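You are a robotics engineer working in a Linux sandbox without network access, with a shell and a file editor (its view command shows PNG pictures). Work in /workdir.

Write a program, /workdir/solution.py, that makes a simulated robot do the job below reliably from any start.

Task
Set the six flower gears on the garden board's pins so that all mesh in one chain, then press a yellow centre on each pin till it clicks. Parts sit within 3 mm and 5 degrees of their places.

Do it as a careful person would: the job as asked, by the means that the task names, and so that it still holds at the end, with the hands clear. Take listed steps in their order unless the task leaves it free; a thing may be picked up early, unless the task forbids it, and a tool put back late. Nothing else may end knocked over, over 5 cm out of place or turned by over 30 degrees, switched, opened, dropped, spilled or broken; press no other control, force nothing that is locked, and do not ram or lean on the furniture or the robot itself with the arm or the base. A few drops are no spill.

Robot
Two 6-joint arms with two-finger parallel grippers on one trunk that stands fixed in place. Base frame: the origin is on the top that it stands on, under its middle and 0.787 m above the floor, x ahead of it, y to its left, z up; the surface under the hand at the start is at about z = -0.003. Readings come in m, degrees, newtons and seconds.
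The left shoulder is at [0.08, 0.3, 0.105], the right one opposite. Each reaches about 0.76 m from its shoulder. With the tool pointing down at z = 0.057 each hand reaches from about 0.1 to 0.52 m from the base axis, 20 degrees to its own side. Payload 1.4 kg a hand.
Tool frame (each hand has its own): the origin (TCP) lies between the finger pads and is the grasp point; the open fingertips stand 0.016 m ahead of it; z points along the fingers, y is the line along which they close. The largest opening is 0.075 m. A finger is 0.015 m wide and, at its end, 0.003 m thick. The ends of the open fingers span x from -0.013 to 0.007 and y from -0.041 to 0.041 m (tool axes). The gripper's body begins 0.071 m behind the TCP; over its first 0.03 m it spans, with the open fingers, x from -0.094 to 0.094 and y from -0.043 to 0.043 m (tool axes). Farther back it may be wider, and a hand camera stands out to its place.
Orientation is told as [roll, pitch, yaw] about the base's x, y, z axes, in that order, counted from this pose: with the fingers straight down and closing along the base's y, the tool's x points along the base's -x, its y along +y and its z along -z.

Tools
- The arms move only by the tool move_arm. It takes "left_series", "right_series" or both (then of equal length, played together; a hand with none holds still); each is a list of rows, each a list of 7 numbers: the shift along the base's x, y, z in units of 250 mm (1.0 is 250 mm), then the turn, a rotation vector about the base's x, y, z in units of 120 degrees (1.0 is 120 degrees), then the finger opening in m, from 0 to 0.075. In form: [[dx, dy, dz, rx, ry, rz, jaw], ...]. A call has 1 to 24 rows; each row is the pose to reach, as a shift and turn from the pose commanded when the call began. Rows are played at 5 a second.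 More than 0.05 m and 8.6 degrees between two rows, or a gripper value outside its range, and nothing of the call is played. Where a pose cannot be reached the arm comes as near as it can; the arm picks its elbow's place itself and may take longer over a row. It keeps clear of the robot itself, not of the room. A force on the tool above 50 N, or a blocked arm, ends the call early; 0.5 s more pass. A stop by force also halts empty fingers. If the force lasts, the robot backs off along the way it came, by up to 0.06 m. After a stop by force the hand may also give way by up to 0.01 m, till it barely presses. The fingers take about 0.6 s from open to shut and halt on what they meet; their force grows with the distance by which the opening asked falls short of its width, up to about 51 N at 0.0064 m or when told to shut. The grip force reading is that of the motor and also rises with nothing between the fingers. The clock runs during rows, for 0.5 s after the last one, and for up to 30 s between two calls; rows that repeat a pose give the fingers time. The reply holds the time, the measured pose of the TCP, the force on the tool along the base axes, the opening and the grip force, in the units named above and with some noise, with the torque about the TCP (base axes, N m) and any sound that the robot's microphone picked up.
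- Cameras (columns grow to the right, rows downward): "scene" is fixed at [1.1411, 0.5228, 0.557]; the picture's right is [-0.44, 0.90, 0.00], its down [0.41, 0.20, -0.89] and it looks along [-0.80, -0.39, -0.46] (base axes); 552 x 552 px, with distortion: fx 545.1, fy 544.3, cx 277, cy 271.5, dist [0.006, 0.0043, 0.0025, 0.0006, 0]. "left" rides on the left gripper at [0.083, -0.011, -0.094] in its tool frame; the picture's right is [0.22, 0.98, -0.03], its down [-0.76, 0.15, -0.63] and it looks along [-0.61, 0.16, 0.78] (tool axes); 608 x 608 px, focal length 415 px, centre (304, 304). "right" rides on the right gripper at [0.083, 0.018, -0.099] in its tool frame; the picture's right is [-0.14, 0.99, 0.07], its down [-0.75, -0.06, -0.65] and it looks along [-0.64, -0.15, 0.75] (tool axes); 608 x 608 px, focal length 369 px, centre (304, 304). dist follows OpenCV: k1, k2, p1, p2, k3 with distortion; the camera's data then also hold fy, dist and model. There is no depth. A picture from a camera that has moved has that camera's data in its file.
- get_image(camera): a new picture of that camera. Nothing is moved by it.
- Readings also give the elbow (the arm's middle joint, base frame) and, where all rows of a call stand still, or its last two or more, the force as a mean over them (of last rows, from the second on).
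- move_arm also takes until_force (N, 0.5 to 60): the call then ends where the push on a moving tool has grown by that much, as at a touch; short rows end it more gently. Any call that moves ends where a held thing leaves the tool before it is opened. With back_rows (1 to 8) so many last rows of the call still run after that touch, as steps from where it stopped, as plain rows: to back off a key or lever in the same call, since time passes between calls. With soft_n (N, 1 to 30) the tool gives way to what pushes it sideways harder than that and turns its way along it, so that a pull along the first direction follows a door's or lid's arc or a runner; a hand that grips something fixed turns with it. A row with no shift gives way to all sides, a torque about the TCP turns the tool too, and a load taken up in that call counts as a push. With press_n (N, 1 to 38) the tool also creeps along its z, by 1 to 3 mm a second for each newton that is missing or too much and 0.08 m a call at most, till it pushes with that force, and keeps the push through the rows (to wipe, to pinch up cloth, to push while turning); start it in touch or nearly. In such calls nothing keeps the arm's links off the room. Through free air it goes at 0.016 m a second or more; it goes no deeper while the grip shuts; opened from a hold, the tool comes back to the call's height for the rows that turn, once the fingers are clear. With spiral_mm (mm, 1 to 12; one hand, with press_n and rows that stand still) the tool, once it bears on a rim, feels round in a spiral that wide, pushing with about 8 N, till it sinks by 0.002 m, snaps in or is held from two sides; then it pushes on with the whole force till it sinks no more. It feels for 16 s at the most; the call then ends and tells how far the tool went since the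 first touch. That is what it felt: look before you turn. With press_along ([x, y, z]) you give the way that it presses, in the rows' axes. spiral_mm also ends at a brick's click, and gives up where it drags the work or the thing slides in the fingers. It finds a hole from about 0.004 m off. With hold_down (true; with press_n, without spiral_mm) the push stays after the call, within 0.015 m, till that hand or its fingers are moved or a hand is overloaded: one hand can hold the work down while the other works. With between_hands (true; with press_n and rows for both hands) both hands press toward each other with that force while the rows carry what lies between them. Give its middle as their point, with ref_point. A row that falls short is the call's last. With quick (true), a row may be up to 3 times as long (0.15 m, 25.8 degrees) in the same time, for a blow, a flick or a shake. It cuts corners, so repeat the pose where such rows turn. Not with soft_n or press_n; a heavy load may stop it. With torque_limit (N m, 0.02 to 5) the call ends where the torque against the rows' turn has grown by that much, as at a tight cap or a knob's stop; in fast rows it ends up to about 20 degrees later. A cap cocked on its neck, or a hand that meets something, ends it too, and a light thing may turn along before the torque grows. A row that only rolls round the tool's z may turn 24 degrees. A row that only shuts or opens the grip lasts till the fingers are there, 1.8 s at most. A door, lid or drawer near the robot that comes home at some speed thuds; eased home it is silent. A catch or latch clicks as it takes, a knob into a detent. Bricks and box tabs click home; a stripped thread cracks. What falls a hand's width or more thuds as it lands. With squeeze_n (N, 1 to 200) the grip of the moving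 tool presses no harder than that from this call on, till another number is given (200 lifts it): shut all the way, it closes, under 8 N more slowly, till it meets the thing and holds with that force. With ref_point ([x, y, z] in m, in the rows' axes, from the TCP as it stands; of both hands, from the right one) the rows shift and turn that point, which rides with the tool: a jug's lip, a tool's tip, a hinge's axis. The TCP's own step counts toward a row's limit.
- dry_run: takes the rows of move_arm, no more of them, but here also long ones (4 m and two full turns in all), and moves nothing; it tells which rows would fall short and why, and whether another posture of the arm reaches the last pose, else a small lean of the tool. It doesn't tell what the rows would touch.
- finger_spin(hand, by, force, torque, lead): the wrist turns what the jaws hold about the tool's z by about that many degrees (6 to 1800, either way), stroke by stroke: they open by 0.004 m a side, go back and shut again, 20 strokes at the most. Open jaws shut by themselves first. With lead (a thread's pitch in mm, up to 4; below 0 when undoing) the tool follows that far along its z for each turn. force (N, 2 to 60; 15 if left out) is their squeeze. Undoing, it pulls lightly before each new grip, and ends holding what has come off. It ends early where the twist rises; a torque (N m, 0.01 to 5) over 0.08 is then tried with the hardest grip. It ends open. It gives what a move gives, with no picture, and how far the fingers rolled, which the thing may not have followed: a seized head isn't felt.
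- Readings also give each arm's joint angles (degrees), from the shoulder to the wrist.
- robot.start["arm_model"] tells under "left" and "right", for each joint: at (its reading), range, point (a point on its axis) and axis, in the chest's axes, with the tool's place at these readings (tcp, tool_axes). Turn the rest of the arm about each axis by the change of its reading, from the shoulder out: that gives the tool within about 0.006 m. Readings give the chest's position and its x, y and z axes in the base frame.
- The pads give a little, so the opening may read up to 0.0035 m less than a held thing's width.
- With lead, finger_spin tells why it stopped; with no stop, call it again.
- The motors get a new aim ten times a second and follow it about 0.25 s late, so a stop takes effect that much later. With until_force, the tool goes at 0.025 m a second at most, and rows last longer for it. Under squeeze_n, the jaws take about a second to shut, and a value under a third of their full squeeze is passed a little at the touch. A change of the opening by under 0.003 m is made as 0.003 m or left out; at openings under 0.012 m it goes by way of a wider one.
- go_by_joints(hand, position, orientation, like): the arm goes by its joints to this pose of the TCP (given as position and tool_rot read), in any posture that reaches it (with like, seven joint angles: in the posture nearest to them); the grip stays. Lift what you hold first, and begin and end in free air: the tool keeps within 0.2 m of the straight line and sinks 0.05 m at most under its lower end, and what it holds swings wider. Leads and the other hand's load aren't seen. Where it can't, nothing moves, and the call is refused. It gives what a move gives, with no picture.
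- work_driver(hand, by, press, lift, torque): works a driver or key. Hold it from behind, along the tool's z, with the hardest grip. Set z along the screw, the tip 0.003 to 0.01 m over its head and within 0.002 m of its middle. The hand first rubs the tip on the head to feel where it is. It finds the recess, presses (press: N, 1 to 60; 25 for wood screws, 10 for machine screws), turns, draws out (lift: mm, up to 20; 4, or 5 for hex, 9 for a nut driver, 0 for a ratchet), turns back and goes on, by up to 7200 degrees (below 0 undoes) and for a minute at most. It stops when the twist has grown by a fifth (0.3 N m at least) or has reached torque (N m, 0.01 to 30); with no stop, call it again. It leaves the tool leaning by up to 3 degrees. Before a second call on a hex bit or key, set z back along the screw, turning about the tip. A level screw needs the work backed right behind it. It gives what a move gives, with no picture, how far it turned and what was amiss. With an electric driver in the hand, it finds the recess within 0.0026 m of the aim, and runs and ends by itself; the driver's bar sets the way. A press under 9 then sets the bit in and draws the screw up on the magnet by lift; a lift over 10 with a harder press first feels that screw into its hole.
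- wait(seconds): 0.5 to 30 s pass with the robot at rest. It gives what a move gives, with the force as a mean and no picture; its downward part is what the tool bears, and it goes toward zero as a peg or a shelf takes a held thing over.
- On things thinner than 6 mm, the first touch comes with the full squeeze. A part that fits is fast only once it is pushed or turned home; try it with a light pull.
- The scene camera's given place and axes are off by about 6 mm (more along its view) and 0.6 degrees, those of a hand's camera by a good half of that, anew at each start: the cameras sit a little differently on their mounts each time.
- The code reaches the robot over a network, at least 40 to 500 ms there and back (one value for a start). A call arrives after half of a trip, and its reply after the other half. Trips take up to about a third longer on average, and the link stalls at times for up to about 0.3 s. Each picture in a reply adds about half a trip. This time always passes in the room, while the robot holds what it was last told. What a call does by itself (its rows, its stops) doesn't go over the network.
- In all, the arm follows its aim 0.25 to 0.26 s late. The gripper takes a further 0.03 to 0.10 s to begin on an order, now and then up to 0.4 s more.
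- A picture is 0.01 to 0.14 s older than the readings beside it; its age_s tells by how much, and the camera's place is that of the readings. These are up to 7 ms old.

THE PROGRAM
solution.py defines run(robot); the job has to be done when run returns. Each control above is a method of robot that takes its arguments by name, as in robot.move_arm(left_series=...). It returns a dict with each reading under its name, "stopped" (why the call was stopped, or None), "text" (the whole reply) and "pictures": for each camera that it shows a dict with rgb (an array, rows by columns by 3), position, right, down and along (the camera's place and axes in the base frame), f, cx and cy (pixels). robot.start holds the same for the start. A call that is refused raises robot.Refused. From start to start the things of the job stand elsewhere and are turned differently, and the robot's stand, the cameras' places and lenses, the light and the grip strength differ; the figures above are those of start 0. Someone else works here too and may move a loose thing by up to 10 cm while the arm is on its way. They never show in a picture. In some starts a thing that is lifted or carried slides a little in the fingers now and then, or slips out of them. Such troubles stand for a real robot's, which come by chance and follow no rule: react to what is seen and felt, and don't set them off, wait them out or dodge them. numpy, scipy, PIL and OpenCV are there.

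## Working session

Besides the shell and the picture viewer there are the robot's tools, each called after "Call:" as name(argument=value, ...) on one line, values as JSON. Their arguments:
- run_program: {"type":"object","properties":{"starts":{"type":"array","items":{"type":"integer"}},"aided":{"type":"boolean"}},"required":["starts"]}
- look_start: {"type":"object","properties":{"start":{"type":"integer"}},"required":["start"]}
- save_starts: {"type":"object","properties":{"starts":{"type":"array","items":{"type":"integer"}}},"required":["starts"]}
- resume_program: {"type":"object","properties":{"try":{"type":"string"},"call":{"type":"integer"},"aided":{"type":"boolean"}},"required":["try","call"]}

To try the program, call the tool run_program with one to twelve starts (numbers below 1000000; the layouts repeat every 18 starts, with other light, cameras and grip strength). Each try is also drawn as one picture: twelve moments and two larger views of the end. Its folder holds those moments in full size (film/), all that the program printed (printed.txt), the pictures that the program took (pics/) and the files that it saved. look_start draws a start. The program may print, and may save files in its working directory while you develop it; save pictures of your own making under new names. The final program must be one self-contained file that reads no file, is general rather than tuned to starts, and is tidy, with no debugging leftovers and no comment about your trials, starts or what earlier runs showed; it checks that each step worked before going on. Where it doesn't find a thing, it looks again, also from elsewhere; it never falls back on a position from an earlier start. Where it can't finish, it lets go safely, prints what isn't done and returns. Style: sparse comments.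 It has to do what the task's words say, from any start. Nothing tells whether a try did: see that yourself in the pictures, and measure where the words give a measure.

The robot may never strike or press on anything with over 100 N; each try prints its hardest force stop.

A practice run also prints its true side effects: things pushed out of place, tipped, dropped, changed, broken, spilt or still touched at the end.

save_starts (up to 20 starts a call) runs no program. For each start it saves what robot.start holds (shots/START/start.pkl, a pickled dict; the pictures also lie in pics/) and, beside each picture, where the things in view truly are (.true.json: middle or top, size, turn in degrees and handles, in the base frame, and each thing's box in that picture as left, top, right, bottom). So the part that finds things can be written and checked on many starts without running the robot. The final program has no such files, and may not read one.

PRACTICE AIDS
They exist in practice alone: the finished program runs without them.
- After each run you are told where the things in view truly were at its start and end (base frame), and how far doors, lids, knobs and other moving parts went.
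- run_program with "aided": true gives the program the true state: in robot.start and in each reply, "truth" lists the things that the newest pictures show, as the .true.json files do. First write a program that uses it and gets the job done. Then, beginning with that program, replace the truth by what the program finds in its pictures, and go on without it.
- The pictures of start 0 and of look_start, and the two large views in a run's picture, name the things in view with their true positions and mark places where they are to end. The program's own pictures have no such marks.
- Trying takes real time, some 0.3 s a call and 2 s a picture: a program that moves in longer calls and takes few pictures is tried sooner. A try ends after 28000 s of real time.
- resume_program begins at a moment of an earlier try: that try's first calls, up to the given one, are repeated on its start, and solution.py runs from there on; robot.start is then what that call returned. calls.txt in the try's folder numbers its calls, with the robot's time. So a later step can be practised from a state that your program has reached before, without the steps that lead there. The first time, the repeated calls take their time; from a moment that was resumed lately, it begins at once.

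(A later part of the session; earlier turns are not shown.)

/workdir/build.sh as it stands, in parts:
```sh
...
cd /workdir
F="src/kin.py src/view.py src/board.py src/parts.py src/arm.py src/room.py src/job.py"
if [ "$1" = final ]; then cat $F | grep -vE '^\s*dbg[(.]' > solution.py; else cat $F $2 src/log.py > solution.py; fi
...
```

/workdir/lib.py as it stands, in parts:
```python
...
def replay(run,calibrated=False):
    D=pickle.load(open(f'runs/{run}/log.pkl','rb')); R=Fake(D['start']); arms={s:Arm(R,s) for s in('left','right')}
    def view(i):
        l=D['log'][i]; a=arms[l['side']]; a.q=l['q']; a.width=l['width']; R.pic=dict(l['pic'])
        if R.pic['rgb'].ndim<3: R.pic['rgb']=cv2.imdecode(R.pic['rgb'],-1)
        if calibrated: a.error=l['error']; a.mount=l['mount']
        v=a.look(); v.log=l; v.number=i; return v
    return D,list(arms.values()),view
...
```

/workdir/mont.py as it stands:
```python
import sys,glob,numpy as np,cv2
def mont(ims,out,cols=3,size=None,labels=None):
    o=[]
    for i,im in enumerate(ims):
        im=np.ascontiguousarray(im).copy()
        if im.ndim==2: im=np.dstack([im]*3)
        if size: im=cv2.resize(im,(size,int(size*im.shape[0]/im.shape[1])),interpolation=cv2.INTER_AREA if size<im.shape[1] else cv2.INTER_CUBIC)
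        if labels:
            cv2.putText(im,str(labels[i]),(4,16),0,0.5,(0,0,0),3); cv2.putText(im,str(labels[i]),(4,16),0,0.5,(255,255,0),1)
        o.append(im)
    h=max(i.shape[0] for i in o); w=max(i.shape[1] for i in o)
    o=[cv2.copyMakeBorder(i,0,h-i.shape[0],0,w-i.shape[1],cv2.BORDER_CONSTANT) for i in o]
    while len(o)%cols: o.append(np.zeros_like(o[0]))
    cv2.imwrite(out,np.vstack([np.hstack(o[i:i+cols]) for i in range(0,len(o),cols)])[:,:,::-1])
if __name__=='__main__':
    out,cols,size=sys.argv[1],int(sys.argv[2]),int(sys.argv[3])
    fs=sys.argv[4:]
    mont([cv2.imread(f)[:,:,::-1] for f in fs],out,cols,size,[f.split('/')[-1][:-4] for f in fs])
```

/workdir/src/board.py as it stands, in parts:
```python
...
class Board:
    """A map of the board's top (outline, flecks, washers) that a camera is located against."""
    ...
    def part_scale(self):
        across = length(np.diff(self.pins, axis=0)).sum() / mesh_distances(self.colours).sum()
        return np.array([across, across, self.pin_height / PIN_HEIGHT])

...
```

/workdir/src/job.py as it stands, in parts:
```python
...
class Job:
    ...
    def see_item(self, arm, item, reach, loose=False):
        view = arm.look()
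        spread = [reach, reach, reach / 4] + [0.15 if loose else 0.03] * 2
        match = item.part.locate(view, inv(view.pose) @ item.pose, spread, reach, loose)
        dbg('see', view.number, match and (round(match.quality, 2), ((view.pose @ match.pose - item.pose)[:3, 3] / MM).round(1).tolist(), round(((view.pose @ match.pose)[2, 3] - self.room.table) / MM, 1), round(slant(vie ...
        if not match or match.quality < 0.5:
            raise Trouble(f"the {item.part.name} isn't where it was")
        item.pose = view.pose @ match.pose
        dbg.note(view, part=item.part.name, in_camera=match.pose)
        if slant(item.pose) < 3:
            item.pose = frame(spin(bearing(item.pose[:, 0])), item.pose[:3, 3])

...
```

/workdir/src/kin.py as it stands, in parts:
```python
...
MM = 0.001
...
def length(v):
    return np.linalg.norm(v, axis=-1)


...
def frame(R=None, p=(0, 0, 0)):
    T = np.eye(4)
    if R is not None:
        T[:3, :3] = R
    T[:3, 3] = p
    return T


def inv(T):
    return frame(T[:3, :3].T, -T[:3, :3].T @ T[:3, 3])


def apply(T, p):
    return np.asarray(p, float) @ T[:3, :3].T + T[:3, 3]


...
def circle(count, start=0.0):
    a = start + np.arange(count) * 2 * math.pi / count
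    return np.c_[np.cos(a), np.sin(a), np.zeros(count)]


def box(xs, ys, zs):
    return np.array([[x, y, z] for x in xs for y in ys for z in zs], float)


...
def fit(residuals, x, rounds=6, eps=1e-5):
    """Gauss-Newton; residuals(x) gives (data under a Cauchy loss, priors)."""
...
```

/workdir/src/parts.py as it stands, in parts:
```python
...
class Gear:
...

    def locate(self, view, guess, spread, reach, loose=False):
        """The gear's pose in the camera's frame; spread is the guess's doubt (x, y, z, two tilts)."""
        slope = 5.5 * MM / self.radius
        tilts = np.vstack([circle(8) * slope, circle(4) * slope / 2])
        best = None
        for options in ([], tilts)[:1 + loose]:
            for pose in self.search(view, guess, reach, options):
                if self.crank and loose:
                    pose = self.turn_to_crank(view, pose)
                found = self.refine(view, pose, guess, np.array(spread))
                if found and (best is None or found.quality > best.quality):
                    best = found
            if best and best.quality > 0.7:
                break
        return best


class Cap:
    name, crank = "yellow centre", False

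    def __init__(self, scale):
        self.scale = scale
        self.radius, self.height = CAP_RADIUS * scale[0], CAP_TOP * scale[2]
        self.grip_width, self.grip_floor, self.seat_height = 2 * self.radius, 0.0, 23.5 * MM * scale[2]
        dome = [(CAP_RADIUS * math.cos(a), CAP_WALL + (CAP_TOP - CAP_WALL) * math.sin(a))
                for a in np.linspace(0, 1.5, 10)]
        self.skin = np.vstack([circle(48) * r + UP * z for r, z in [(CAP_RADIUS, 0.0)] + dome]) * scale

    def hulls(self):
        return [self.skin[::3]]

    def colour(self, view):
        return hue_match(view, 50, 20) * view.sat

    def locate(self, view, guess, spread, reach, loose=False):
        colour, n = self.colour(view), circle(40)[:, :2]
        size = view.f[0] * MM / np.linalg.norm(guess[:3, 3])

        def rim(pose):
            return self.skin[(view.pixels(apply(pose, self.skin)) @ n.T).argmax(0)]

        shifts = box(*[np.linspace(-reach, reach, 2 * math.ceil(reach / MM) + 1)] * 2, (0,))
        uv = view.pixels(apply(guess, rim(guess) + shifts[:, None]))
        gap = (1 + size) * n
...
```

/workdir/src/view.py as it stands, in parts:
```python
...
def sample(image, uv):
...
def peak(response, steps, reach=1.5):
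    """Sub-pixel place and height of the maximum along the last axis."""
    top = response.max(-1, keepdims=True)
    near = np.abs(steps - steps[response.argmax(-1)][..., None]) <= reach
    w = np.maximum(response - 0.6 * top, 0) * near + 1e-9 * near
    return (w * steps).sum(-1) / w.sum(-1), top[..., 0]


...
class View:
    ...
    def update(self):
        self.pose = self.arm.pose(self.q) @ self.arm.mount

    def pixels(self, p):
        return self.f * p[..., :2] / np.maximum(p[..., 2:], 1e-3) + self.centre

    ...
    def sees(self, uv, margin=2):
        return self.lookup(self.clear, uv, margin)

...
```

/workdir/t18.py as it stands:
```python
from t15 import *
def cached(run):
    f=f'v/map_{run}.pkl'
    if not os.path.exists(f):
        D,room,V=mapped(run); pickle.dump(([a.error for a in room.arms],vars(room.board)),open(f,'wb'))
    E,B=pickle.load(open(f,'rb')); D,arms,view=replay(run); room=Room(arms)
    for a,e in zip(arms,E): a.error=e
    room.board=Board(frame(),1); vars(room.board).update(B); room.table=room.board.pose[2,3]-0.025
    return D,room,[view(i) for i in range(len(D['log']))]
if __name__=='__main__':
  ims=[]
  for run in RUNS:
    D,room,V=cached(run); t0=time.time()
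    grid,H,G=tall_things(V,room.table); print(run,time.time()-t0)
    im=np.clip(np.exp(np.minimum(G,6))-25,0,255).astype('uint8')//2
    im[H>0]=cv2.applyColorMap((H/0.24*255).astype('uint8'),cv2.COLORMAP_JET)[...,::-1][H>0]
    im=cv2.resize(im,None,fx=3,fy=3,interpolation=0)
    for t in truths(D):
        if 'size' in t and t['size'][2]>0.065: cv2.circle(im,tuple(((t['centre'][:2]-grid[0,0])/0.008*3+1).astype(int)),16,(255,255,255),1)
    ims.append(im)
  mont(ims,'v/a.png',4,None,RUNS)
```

View /workdir/start0/pics/000_scene.png

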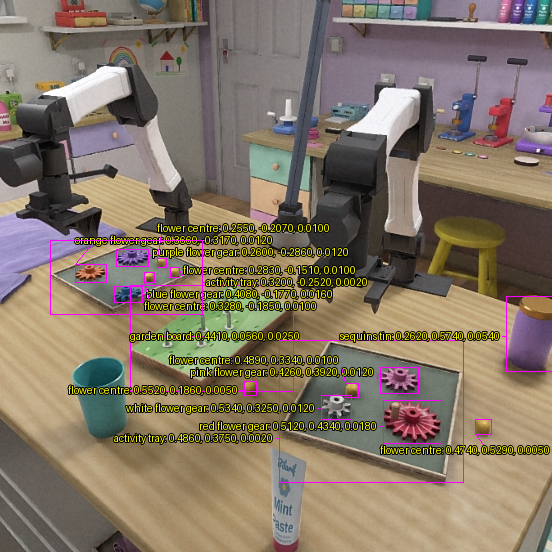

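```bash
cd /workdir && sed -n '150,260p' runs/017_start4/dbg.txt | cut -c1-170; echo; grep -n "plan yellow" -A 200 runs/017_start0/dbg.txt | cut -c1-170 | head -70; cat show.py crop.py t32.py
```

```text
207 354 plan yellow centre ('right', 10, 0, 6, 21)
209 358 see 82 ((0.98), [-2.7, -2.7, 4.0], (5.8), 0.0)
211 361 see 83 ((0.9), [0.6, 0.2, -0.7], (5.1), 0.0)
212 363 down [0.3, 0.5, 1.6]
213 364 down [-0.4, -0.2, -0.4]
214 366 width 20.7 22.203 [-0.0, -1.3, -0.5]
216 367 grip 84 ((0.74), [0.1, -1.5, 0.0], (-0.23), 0.0)
218 372 grip 85 ((0.95), [-0.1, -1.8, 0.1], (-0.51), 0.0)
218 372 board 4 4 [0.09, 0.27, 0.38] [4.6, -3.8, -0.7] 0.1
218 372 OFF [-6.7, -1.5, 24.6] -0.4 0.5 [-1.6, -3.1, -0.3]
220 375 grip 86 ((0.9), [-0.0, -1.9, 0.1], (-0.64), 0.0)
220 375 board 4 4 [0.1, 0.28, 0.39] [0.1, -1.3, -0.6] 0.2
220 375 OFF [-1.0, 1.4, 19.1] 0.2 0.4 [0.2, -0.3, 1.6]
222 378 grip 87 ((0.8), [0.0, -1.8, 0.1], (-0.55), 0.0)
222 378 board 4 4 [0.1, 0.28, 0.39] [-0.1, -0.4, -0.6] 0.3
222 378 OFF [-0.7, 0.4, 16.4] 0.3 0.1 [-1.2, 0.0, -0.1]
224 380 grip 88 ((0.8), [0.2, -1.6, -0.0], (-0.33), 0.0)
224 380 board 4 4 [0.09, 0.27, 0.35] [-1.9, 2.1, -1.1] 0.1
224 380 OFF [1.4, 0.3, 0.2] 0.2 0.5 [1.1, 1.6, 4.6]
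225 383 press 8 []
226 383 grip 89 ((0.75), [0.2, -1.6, 0.0], (-0.36), 0.0)
226 383 board 4 4 [0.09, 0.27, 0.36] [0.2, -0.1, -2.3] 0.1
226 383 OFF [1.4, 0.3, 0.0] 0.2 0.5 [-0.2, -0.7, 6.1]
227 385 press 14 []
228 385 grip 90 ((0.75), [0.2, -1.6, 0.0], (-0.36), 0.0)
228 385 board 4 4 [0.09, 0.27, 0.36] [0.3, 0.1, -3.6] 0.2
228 385 OFF [1.4, 0.3, -0.2] 0.1 0.3 [0.4, 0.9, 15.1]
229 387 press 20 ['heard']
230 387 grip 91 ((0.8), [0.2, -1.6, -0.0], (-0.36), 0.0)
230 387 board 3 3 [0.1, 0.39, 0.51] [0.3, -0.8, -4.6] 0.4
230 387 OFF [1.4, -0.2, -1.1] 0.1 0.3 [-0.3, 0.0, 16.7]
231 389 press 26 []
232 389 grip 92 ((0.8), [0.1, -1.6, -0.0], (-0.32), 0.0)
232 389 board 3 3 [0.1, 0.39, 0.52] [0.3, 0.0, -6.7] 0.6
232 389 OFF [1.5, -0.1, -1.1] 0.1 0.3 [-0.3, -0.7, 22.3]
233 392 press 32 []
234 392 grip 93 ((0.85), [0.1, -1.6, -0.0], (-0.35), 0.0)
234 392 board 3 3 [0.1, 0.39, 0.53] [1.1, -0.9, -9.6] 1.2
234 392 OFF [1.6, -0.2, -1.2] -0.0 0.2 [0.3, 0.2, 27.9]
235 394 press 38 []
236 394 grip 94 ((0.9), [0.0, -1.7, 0.0], (-0.4), 0.0)
236 394 board 3 3 [0.83, 2.05, 2.22] [2.3, -0.9, -12.9] 1.5
236 394 OFF [1.7, -0.2, -1.3] 0.1 0.2 [-1.0, 0.1, 31.9]
238 400 opened 0.039 [-0.1, 1.0, -0.4]
240 402 board 4 4 [0.1, 0.27, 0.34] [2.7, -4.7, -0.5] 0.3
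240 402 SEATED 95 0.85 [2.0, -0.0, -2.1] 0.1 0.3
240 402 plan yellow centre ('right', 5, 0, 9, 12)
242 407 see 96 ((1.0), [-4.0, 3.9, 2.4], (6.7), 0.0)
244 410 see 97 ((0.78), [0.3, 0.7, -0.3], (6.3), 0.0)
245 412 down [1.2, -0.6, 4.3]
246 413 down [-1.6, 0.2, -1.7]
247 414 width 20.9 22.203 [-1.6, 0.4, -1.6]
249 416 grip 98 ((0.52), [1.1, -0.7, 0.0], (-1.11), 0.0)
251 422 grip 99 ((0.32), [0.3, 0.4, 0.2], (-0.06), 0.0)
251 422 Traceback (most recent call last):
  File "solution.py", line 1597, in run
    try: _run(dbg.tap)
         ~~~~^^^^^^^^^
  File "solution.py", line 1567, in run
    job.work()
    ~~~~~~~~^^
  File "solution.py", line 1558, in work
    self.put(arm, item, pin)
    ~~~~~~~~^^^^^^^^^^^^^^^^
  File "solution.py", line 1508, in put
    goal, off = observe()
                ~~~~~~~^^
  File "solution.py", line 1501, in observe
    self.see_grip(arm, view)
    ~~~~~~~~~~~~~^^^^^^^^^^^
  File "solution.py", line 1445, in see_grip
    raise Trouble(f"the {arm.held.name} isn't seen in the hand")
<run_path>.Trouble: the yellow centre isn't seen in the hand

251 422 cpu 35.706 pictures 100

147:207 335 plan yellow centre ('left', 30, 0, 7, 41)
148-209 340 see 83 ((1.0), [0.3, 0.7, 2.0], (5.0), 0.0)
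149-211 343 see 84 ((0.98), [-0.1, -1.2, 0.2], (5.2), 0.0)
150-212 345 down [-0.5, 1.2, 1.7]
151-213 345 down [-1.5, 0.2, -1.2]
152-214 347 width 18.6 19.561 [-1.4, -0.1, -1.2]
153-216 348 grip 85 ((0.89), [-0.4, 0.2, 0.3], (0.16), 0.0)
154-218 352 grip 86 ((0.53), [-0.0, 0.2, 0.2], (0.23), 0.0)
155-218 352 board 4 4 [0.1, 0.29, 0.29] [-1.5, 0.1, -0.3] 0.1
156-218 352 OFF [-2.3, -2.1, 27.1] 0.1 0.5 [-1.7, 1.1, 0.6]
157-220 355 grip 87 ((0.39), [-0.0, 0.1, 0.3], (0.05), 0.0)
158-220 355 Traceback (most recent call last):
159-  File "solution.py", line 1597, in run
160-    try: _run(dbg.tap)
161-         ~~~~^^^^^^^^^
162-  File "solution.py", line 1567, in run
163-    job.work()
164-    ~~~~~~~~^^
165-  File "solution.py", line 1558, in work
166-    self.put(arm, item, pin)
167-    ~~~~~~~~^^^^^^^^^^^^^^^^
168-  File "solution.py", line 1511, in put
169-    goal, off = observe()
170-                ~~~~~~~^^
171-  File "solution.py", line 1501, in observe
172-    self.see_grip(arm, view)
173-    ~~~~~~~~~~~~~^^^^^^^^^^^
174-  File "solution.py", line 1445, in see_grip
175-    raise Trouble(f"the {arm.held.name} isn't seen in the hand")
176-<run_path>.Trouble: the yellow centre isn't seen in the hand
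177-
178-220 355 cpu 43.539 pictures 88
from lib import *
# show.py run i j k ... [run i j] : montage of logged pictures
ims=[];names=[]
for a in sys.argv[1:]:
    if '_' in a: D=pickle.load(open(f'runs/{a}/log.pkl','rb'))
    else: ims.append(cv2.imdecode(D['log'][int(a)]['pic']['rgb'],-1)); names.append(a)
mont(ims,'v/a.png',min(len(ims),3 if len(ims)!=4 else 2),None,names)
from lib import *
# crop.py run i j k ... : crops round the fingertips
ims=[];names=[]
for a in sys.argv[1:]:
    if '_' in a: D=pickle.load(open(f'runs/{a}/log.pkl','rb'))
    else:
        l=D['log'][int(a)]; im=cv2.imdecode(l['pic']['rgb'],-1); p=apply(inv(l['mount']),[0,0,0.025]); u,v=(l['pic']['f']*p[:2]/p[2]+304).astype(int)
        ims.append(cv2.resize(im[v-100:v+70,u-85:u+85],None,fx=2,fy=2,interpolation=cv2.INTER_CUBIC)); names.append(a)
mont(ims,'v/a.png',min(len(ims),4),None,names)
import lib
from lib import *
from scipy.optimize import least_squares
VERB[0]=0
def collect(runs):
    O=[]
    for r in runs:
        D,arms,view=replay(r,True); b=Board(frame(),1); vars(b).update(D['board']); seats={}
        for i,l in enumerate(D['log']):
            if l.get('released') and 'gear' in l['part']: seats[l['part'].split()[0]]=l['seat']
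            if 'camera' in l and (l.get('released') or i%3==0):
                v=view(i)
                if l['held']:
                    h=Cap(b.part_scale()) if 'cen' in l['held'] else Gear(l['held'].split()[0],b.part_scale()); v.hide([apply(inv(l['mount'])@l['grip'],x) for x in h.hulls()])
                for c,seat in seats.items():
                    g=Gear(c,b.part_scale()); G=inv(l['camera'])@seat
                    if v.sees(v.pixels(apply(G,circle(12)*g.radius))).mean()<0.8: continue
                    m=g.locate(v,G,[5*MM]*3+[.05]*2,4*MM)
                    if m and m.quality>.55: O.append(Record(c=c,scale=b.part_scale(),m=m,G=G,v=Record(f=v.f,centre=v.centre),off=inv(G)@m.pose))
    return O
def report(O):
    for c in GEARS:
        o=[x for x in O if x.c==c]
        if o: print(c,len(o),'q %.2f'%np.mean([x.m.quality for x in o]),'depth %.2f+-%.2f'%(lambda d:(d.mean(),d.std()))(np.array([length(x.m.pose[:3,3])-length(x.G[:3,3]) for x in o])*1000),'xy %.2f z %.2f tilt %.2f'%(np.mean([length(x.off[:2,3]) for x in o])*1000,np.mean([x.off[2,3] for x in o])*1000,np.mean([slant(x.off) for x in o])),np.mean([x.m.debug[3] for x in o],0))
if __name__=='__main__':
  for it in range(2):
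    O=collect(sys.argv[1:]); report(O)
    p0=np.r_[TOOTH.ravel(),STRIPE,lib.HUB_RADIUS,lib.BORE_RADIUS,lib.HUB_TOP,lib.DISC,0]/MM
    def setp(p): TOOTH[:]=p[:6].reshape(3,2)*MM; STRIPE[:]=p[6:9]*MM; lib.HUB_RADIUS,lib.BORE_RADIUS,lib.HUB_TOP,lib.DISC=p[9:13]*MM
    def res(o,E,x,dz):
        idx,edge,n,_=o.m.debug; P=nudged(o.m.pose,x); off=inv(o.G)@P
        return np.r_[((View.pixels(o.v,apply(P,E[idx]))-edge)*n).sum(1)/0.5,off[:2,3]/(.1*MM),(off[2,3]-dz*MM)/(.1*MM),off[:2,2]/0.002]
    H=np.eye(len(p0))/0.3**2; H[2,2]=1e6; g=np.zeros(len(p0))
    for o in O:
        setp(p0); E=Gear(o.c,o.scale).edge; r=res(o,E,np.zeros(6),0); w=1/np.sqrt(1+(r/2)**2); w[-5:]=1
        A=np.array([res(o,E,d,0)-r for d in np.eye(6)*1e-6]).T/1e-6*w[:,None]; B=[]
        for d in np.eye(len(p0))*.01: setp(p0+d); B.append((res(o,Gear(o.c,o.scale).edge,np.zeros(6),d[-1])-r)/.01*w)
        B=np.array(B).T; B-=A@np.linalg.pinv(A)@B; H+=B.T@B; g-=B.T@(r*w)
    p=p0+np.linalg.solve(H,g); print(p); setp(p)
  report(collect(sys.argv[1:]))
```

```bash
cd /workdir && python crop.py 017_start4 83 84 85 88 94 95 98 99 017_start0 84 85 86 87
```

```text
(no output)
```

View /workdir/v/a.png

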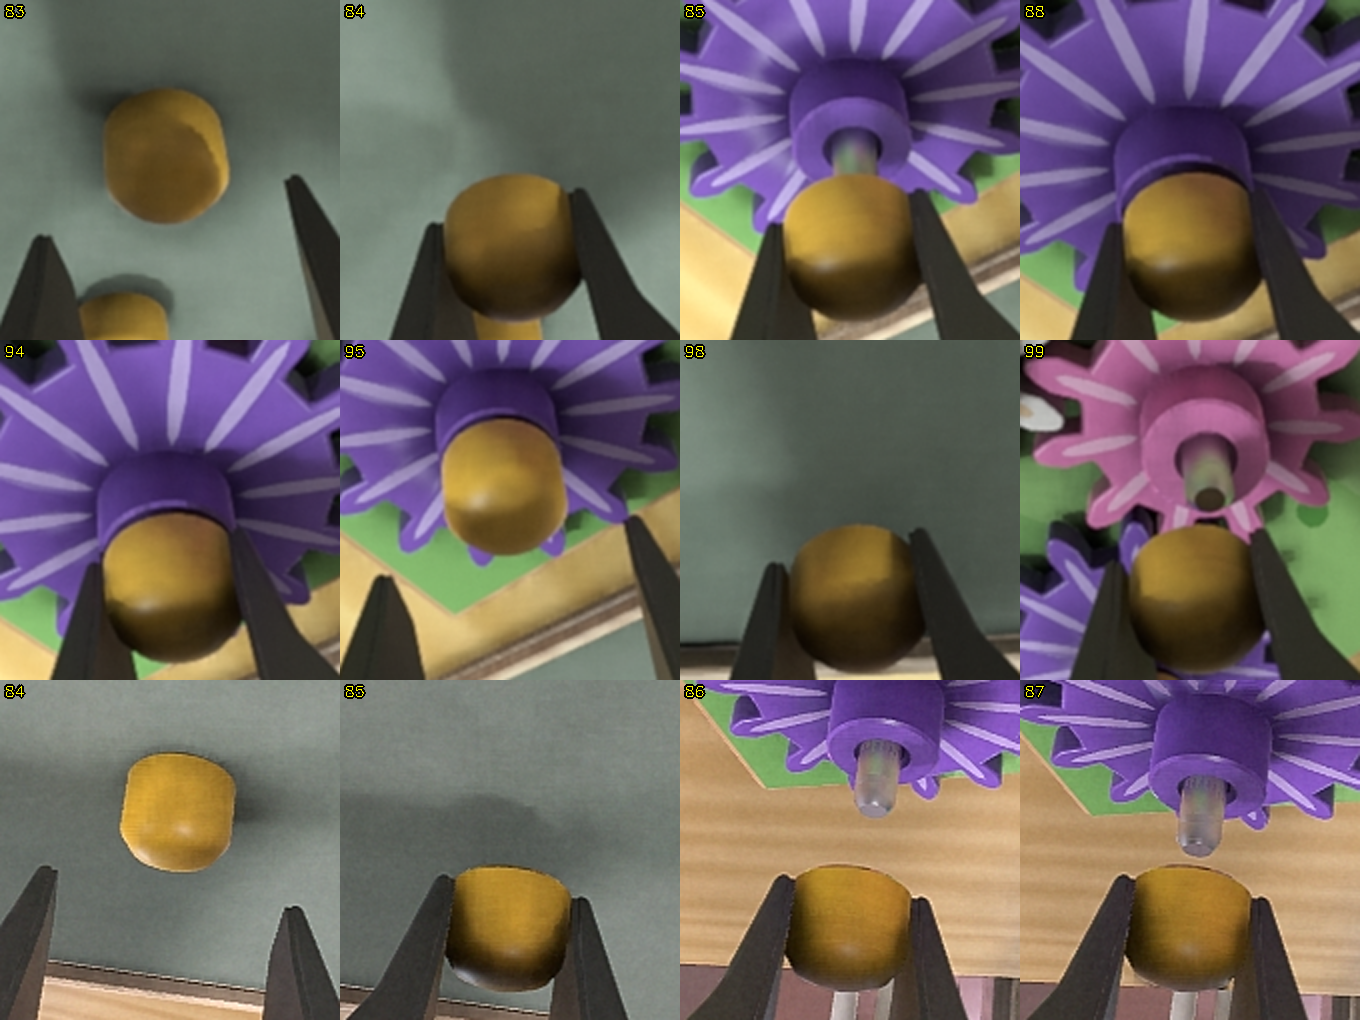

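```bash
cd /workdir && python - <<'E'
import re
s=open('src/parts.py').read()
old=s[s.index("    def locate(self, view, guess, spread, reach, loose=False):\n        colour, n = self.colour(view), circle(40)"):]
new='''    def locate(self, view, guess, spread, reach, loose=False):
        colour, shade, n = self.colour(view), np.log(view.smooth + 60), circle(40)[:, :2]
        size = view.f[0] * MM / np.linalg.norm(guess[:3, 3])

        def rim(pose):
            return self.skin[(view.pixels(apply(pose, self.skin)) @ n.T).argmax(0)]

        shifts = box(*[np.linspace(-reach, reach, 2 * math.ceil(reach / MM) + 1)] * 2, (0,))
        uv = view.pixels(apply(guess, rim(guess) + shifts[:, None]))
        gap = (1 + size) * n
        contrast = np.clip(sample(colour, uv - gap) - sample(colour, uv + gap), -0.2, 0.2) * view.sees(uv)
        start, x = guess @ frame(None, shifts[contrast.sum(1).argmax()]), np.zeros(3)
        for span in (2 + size, 2 + size / 2, 2):
            pose = start @ frame(None, x)
            points = rim(pose)
            uv = view.pixels(apply(pose, points))
            steps = np.arange(-span, span + 0.1, 0.25)
            line, half = uv[:, None] + steps[:, None] * n[:, None], 0.8 * n[:, None]
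            fall = sample(colour, line - 2 * half) - sample(colour, line + 2 * half)
            change = length(sample(shade, line - half) - sample(shade, line + half))
            offset, height = peak(change * np.clip(0.4 + 4 * fall, 0, 1), steps)
            use = view.sees(uv)
            good = use & (height > 0.025) & (np.abs(offset) < span - 0.4)
            if good.sum() < 10:
                return None
            edge = uv + offset[:, None] * n

            def residuals(y):
                miss = ((view.pixels(apply(start, points + y)) - edge) * n).sum(1)
                return miss[good] / 0.7, apply(inv(guess) @ start, y) / spread[:3]

            x, _ = fit(residuals, x, 3)
        close = np.abs(residuals(x)[0] * 0.7) < 0.6 + 0.12 * size
        pose = start @ frame(None, x)
        filled = sample(colour, 0.5 * (uv + uv.mean(0)))[use].mean() > 0.4
        return Record(pose=pose, quality=filled * close.sum() / use.sum(), seen=use.mean(),
                      debug=(np.nonzero(good)[0], edge[good], n[good], x))
'''
open('src/parts.py','w').write(s.replace(old,new))
E
cat > t33.py <<'E'
from lib import *
ims=[];names=[]
for r in sys.argv[1:]:
    D,arms,view=replay(r,True); b=Board(frame(),1); vars(b).update(D['board']); cap=Cap(b.part_scale())
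    for i,l in enumerate(D['log']):
        if l.get('part')=='yellow centre' or l['held']=='yellow centre':
            v=view(i); G=l['in_camera'] if 'in_camera' in l else inv(l['mount'])@l['grip']
            m=cap.locate(v,G,[3*MM,3*MM,10*MM],5*MM)
            if not m: print(i,None); continue
            off=''
            if 'camera' in l: off=((inv(l['seat'])@l['camera']@m.pose)[:3,3]/MM).round(1)
            print(r,i,l['held'],'q %.2f'%m.quality,((inv(G)@m.pose)[:3,3]/MM).round(1),'tool',((l['mount']@m.pose)[:3,3]/MM).round(1),off)
            c=v.pixels(apply(m.pose,[0,0,.008])).astype(int); k=3; im=cv2.resize(v.rgb[c[1]-55:c[1]+55,c[0]-55:c[0]+55],None,fx=k,fy=k,interpolation=cv2.INTER_CUBIC)
            f=lambda p:((p-c+55+.5)*k-.5)
            cv2.polylines(im,[cv2.convexHull(np.round(f(v.pixels(apply(m.pose,cap.skin)))).astype(np.int32))],True,(0,255,255),1)
            for p in f(m.debug[1]): cv2.circle(im,tuple(np.round(p).astype(int)),2,(255,0,0),-1)
            if i in(83,84,85,87,94,95,98,99): ims.append(im); names.append(str(i))
mont(ims[:12],'v/a.png',4,None,names[:12])
E
python t33.py 017_start4 017_start0; cat t20.py
```

```text
017_start4 82 None q 0.97 [ 0.1  0.  -0.2] tool [ 5.2 -3.4 68.4] 
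017_start4 83 None q 0.88 [ 0.5 -0.  -0.7] tool [ 0.7 -0.6 45.4] 
017_start4 84 yellow centre q 0.81 [ 3.4 -0.1 -3.7] tool [-3.  -0.8 22.9] 
017_start4 85 yellow centre q 1.00 [ 1.5 -0.1 -1.5] tool [-1.7 -0.7 20.4] [-5.2 -1.6 23.2]
017_start4 86 yellow centre q 1.00 [ 1.2 -0.  -1.2] tool [-1.4 -0.8 20.2] [ 0.2  1.4 17.9]
017_start4 87 yellow centre q 0.95 [ 1.3 -0.1 -1.3] tool [-1.4 -0.9 20.3] [ 0.6  0.3 15. ]
017_start4 88 yellow centre q 0.90 [-0.2 -0.   0.1] tool [-0.  -0.3 18.5] [1.2 0.3 0.3]
017_start4 89 yellow centre q 0.95 [-0.2  0.   0.1] tool [-0.  -0.3 18.5] [1.3 0.3 0.2]
017_start4 90 yellow centre q 0.95 [-0.3  0.   0.3] tool [ 0.1 -0.3 18.3] [1.1 0.3 0.1]
017_start4 91 yellow centre q 0.90 [-0.1  0.  -0. ] tool [-0.2 -0.3 18.6] [ 1.4 -0.2 -1.1]
017_start4 92 yellow centre q 0.90 [-0.3  0.   0.2] tool [-0.  -0.3 18.4] [ 1.2 -0.1 -0.9]
017_start4 93 yellow centre q 0.90 [-0.4  0.   0.3] tool [-0.  -0.3 18.2] [ 1.2 -0.2 -0.9]
017_start4 94 yellow centre q 1.00 [-0.4  0.   0.4] tool [-0.  -0.3 18.2] [ 1.3 -0.2 -0.9]
017_start4 95 None q 0.90 [-0.1  0.  -0. ] tool [ 1.6 -0.6 46.9] [ 1.8 -0.  -2.2]
017_start4 96 None q 0.93 [-0.   0.1  0. ] tool [ 5.8  3.1 71.5] 
017_start4 97 None q 0.65 [ 0.7 -0.1 -1.1] tool [-2.9  0.9 42.8] 
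017_start4 98 yellow centre q 0.74 [ 5.   0.4 -5.4] tool [-6.1 -0.9 23.1] 
017_start4 99 yellow centre q 1.00 [ 3.6  0.5 -3.6] tool [-4.9 -0.7 21.1] 
017_start0 83 None q 1.00 [ 0.1 -0.  -0.1] tool [ 6.1  1.8 71.4] 
017_start0 84 None q 0.97 [-0.  -0.  -0.1] tool [ 7.5 -0.3 45.4] 
017_start0 85 yellow centre q 0.94 [ 0.3 -0.  -0.1] tool [ 1.   0.1 19.7] 
017_start0 86 yellow centre q 0.89 [ 1.7  0.2 -0.7] tool [ 0.4  0.3 20.8] [-0.6 -1.9 26.4]
017_start0 87 yellow centre q 0.95 [ 2.6  0.2 -1.1] tool [-0.2  0.2 21.7] 
from t18 import *
for run in RUNS[2:]:
    D,room,V=cached(run); T=truths(D); t0=time.time()
    sc=np.array([room.board.scale]*2+[[t for t in T if t['name']=='garden board'][0]['size'][2]/0.058])
    parts=[Gear(c,sc) for c in GEARS]+[Cap(sc)]
    R=room.find(V,parts); o=[]
    for p,r in zip(parts,R):
        tt=np.array([t['centre'][:2] for t in T if t['name'].startswith(p.name.split()[0]+' flower' if isinstance(p,Gear) else 'flower')])
        sh=room.board.pose[:2,3]-[t for t in T if t['name']=='garden board'][0]['centre'][:2]
        d=[length(tt+sh-f.pose[:2,3]).min()*1000 for f in r]
        o.append(p.name[:3]+' '+' '.join('%.2f%s'%(f.quality,'/%d'%x if x<30 else 'X') for f,x in zip(r,d) if f.quality>.4))
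    print(run,'%.0fs'%(time.time()-t0),' | '.join(o))
```

View /workdir/v/a.png

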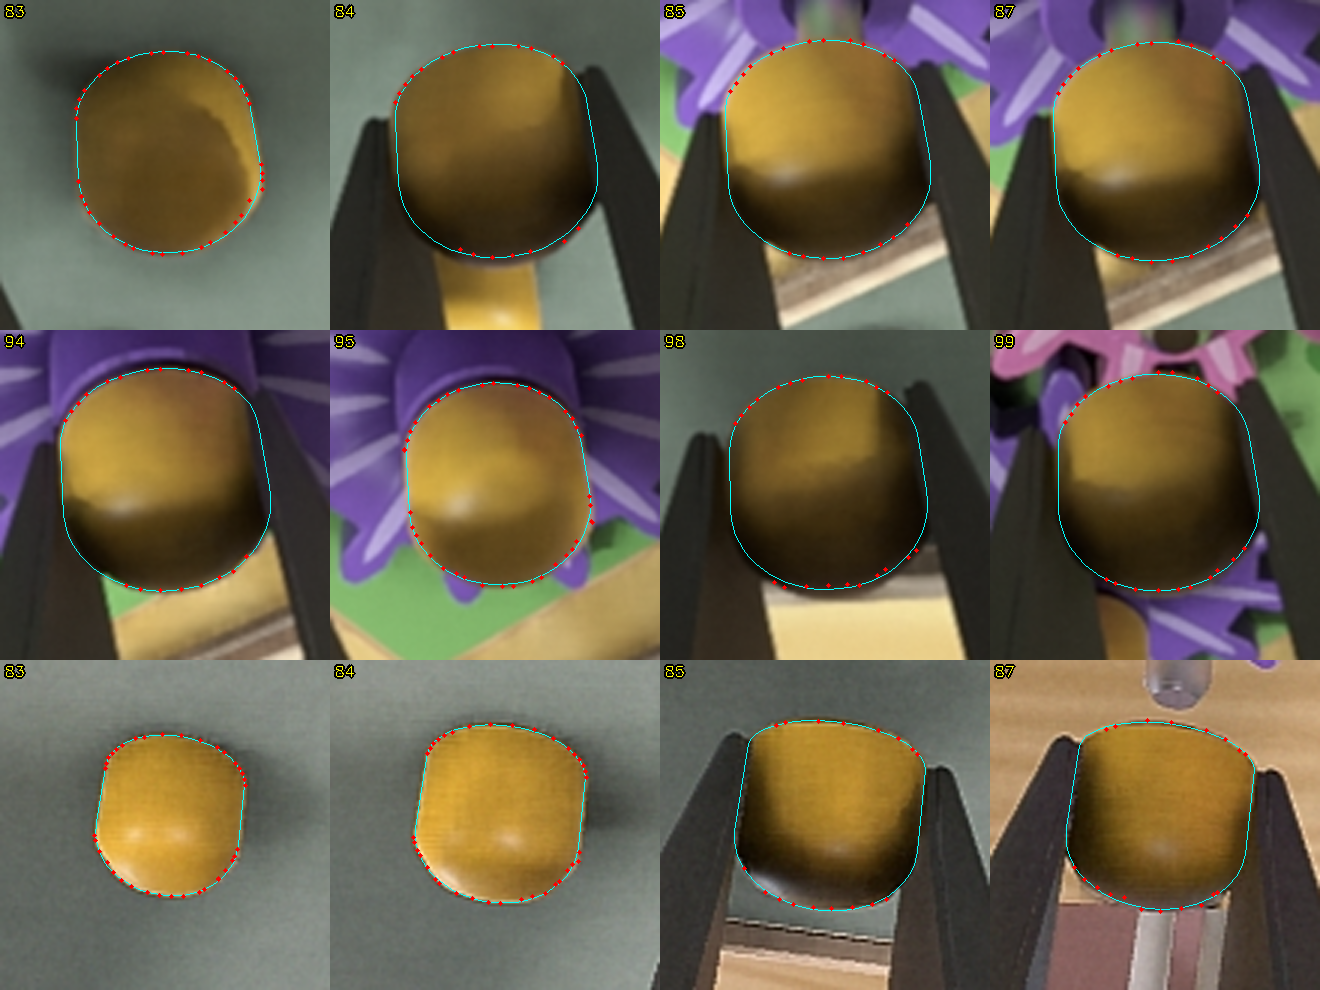

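```bash
cd /workdir && python - <<'E'
s=open('src/parts.py').read()
s=s.replace("colour, shade, n = self.colour(view), np.log(view.smooth + 60), circle(40)[:, :2]","colour, n = self.colour(view), circle(40)[:, :2]")
s=s.replace("fall = sample(colour, line - 2 * half) - sample(colour, line + 2 * half)","fall = sample(colour, line - 4 * half) - sample(colour, line + 4 * half)")
s=s.replace("change = length(sample(shade, line - half) - sample(shade, line + half))","change = length(sample(view.smooth, line - half) - sample(view.smooth, line + half))")
s=s.replace("np.clip(0.4 + 4 * fall, 0, 1)","np.clip(0.6 + 3 * fall, 0, 1)").replace("(height > 0.025)","(height > 4)")
open('src/parts.py','w').write(s)
E
python t33.py 017_start4 017_start0; python t20.py
```

```text
017_start4 82 None q 0.97 [ 0. -0.  0.] tool [ 5.3 -3.4 68.2] 
017_start4 83 None q 0.90 [ 0.1 -0.  -0.1] tool [ 1.  -0.5 44.8] 
017_start4 84 yellow centre q 0.76 [ 2.6 -0.1 -2.9] tool [-2.3 -0.7 21.9] 
017_start4 85 yellow centre q 0.95 [-0.  0. -0.] tool [-0.5 -0.5 18.8] [-6.7 -1.5 24.6]
017_start4 86 yellow centre q 1.00 [-0.   0.1 -0. ] tool [-0.4 -0.5 18.8] [-1.   1.6 19.1]
017_start4 87 yellow centre q 0.95 [-0.2  0.1  0.2] tool [-0.3 -0.5 18.6] [-0.8  0.5 16.5]
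017_start4 88 yellow centre q 0.95 [-0.1 -0.1  0. ] tool [-0.1 -0.4 18.5] [1.3 0.2 0.2]
017_start4 89 yellow centre q 0.95 [-0.2 -0.   0.2] tool [-0.  -0.3 18.5] [1.3 0.3 0.2]
017_start4 90 yellow centre q 0.95 [-0.  -0.1  0. ] tool [-0.2 -0.4 18.6] [ 1.4  0.2 -0.2]
017_start4 91 yellow centre q 0.95 [ 0.  -0.1 -0.1] tool [-0.2 -0.4 18.7] [ 1.5 -0.2 -1.1]
017_start4 92 yellow centre q 0.90 [-0.2 -0.   0.1] tool [-0.1 -0.3 18.4] [ 1.3 -0.2 -1. ]
017_start4 93 yellow centre q 0.90 [-0.2 -0.   0.2] tool [-0.2 -0.4 18.4] [ 1.3 -0.2 -1.1]
017_start4 94 yellow centre q 1.00 [-0.5  0.   0.6] tool [ 0.  -0.3 18. ] [ 1.2 -0.2 -0.8]
017_start4 95 None q 0.88 [-1.   0.2  1.2] tool [ 2.3 -0.4 45.5] [ 0.9  0.1 -0.9]
017_start4 96 None q 1.00 [-0. -0.  0.] tool [ 5.8  3.  71.5] 
017_start4 97 None q 0.68 [ 0.4 -0.  -0.6] tool [-2.7  0.9 42.3] 
017_start4 98 yellow centre q 0.91 [ 2.9  0.6 -2.6] tool [-4.2 -0.6 20.1] 
017_start4 99 yellow centre q 0.91 [ 2.4  0.8 -2. ] tool [-3.7 -0.4 19.4] 
017_start0 83 None q 1.00 [ 0.  0. -0.] tool [ 6.1  1.8 71.3] 
017_start0 84 None q 0.97 [-0.  0. -0.] tool [ 7.4 -0.3 45.4] 
017_start0 85 yellow centre q 0.84 [ 0.9  0.2 -0.4] tool [ 0.6  0.3 20.3] 
017_start0 86 yellow centre q 0.89 [ 1.  -0.  -0.3] tool [ 0.9  0.2 20.2] [-1.3 -2.1 26.7]
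017_start0 87 yellow centre q 0.94 [ 1.5 -0.  -0.6] tool [ 0.6  0.1 20.7] 
012_start19 17s whi 0.80/5 | blu 0.71/2 | pin 0.72/3 | ora 0.68/3 | pur 0.69/2 | red 0.69/2 | yel 1.00/2 1.00/3 1.00/1 1.00/1 0.97/2 0.84/2 0.55X 0.44X
012_start22 18s whi 0.83/0 | blu 0.70/2 | pin 0.67/1 | ora 0.65/3 | pur 0.73/3 | red 0.78/2 | yel 1.00/1 1.00/0 1.00/2 1.00/1 0.97/4 0.97/5
012_start23 17s whi 0.87/3 | blu 0.73/1 | pin 0.69/1 | ora 0.71/2 | pur 0.73/3 | red 0.70/2 | yel 1.00/0 1.00/1 0.99/2 0.95/15 0.94/1 0.93/3
012_start26 18s whi 0.84/3 | blu 0.70/0 | pin 0.65/3 | ora 0.73/1 | pur 0.68/1 | red 0.70/3 | yel 1.00/2 1.00/1 1.00/1 1.00/0 0.99/2 0.99/0
012_start29 17s whi 0.97/0 | blu 0.73/0 | pin 0.69/0 | ora 0.67/0 | pur 0.73/1 | red 0.78/0 | yel 1.00/2 1.00/1 1.00/5 0.90/3 0.70/0 0.61/0 0.46X
012_start33 17s whi 0.80/2 | blu 0.76/5 | pin 0.71/1 0.51X | ora 0.70/2 | pur 0.76/5 | red 0.73/1 | yel 1.00/6 1.00/5 1.00/3 1.00/3 0.96/5 0.85/1
```

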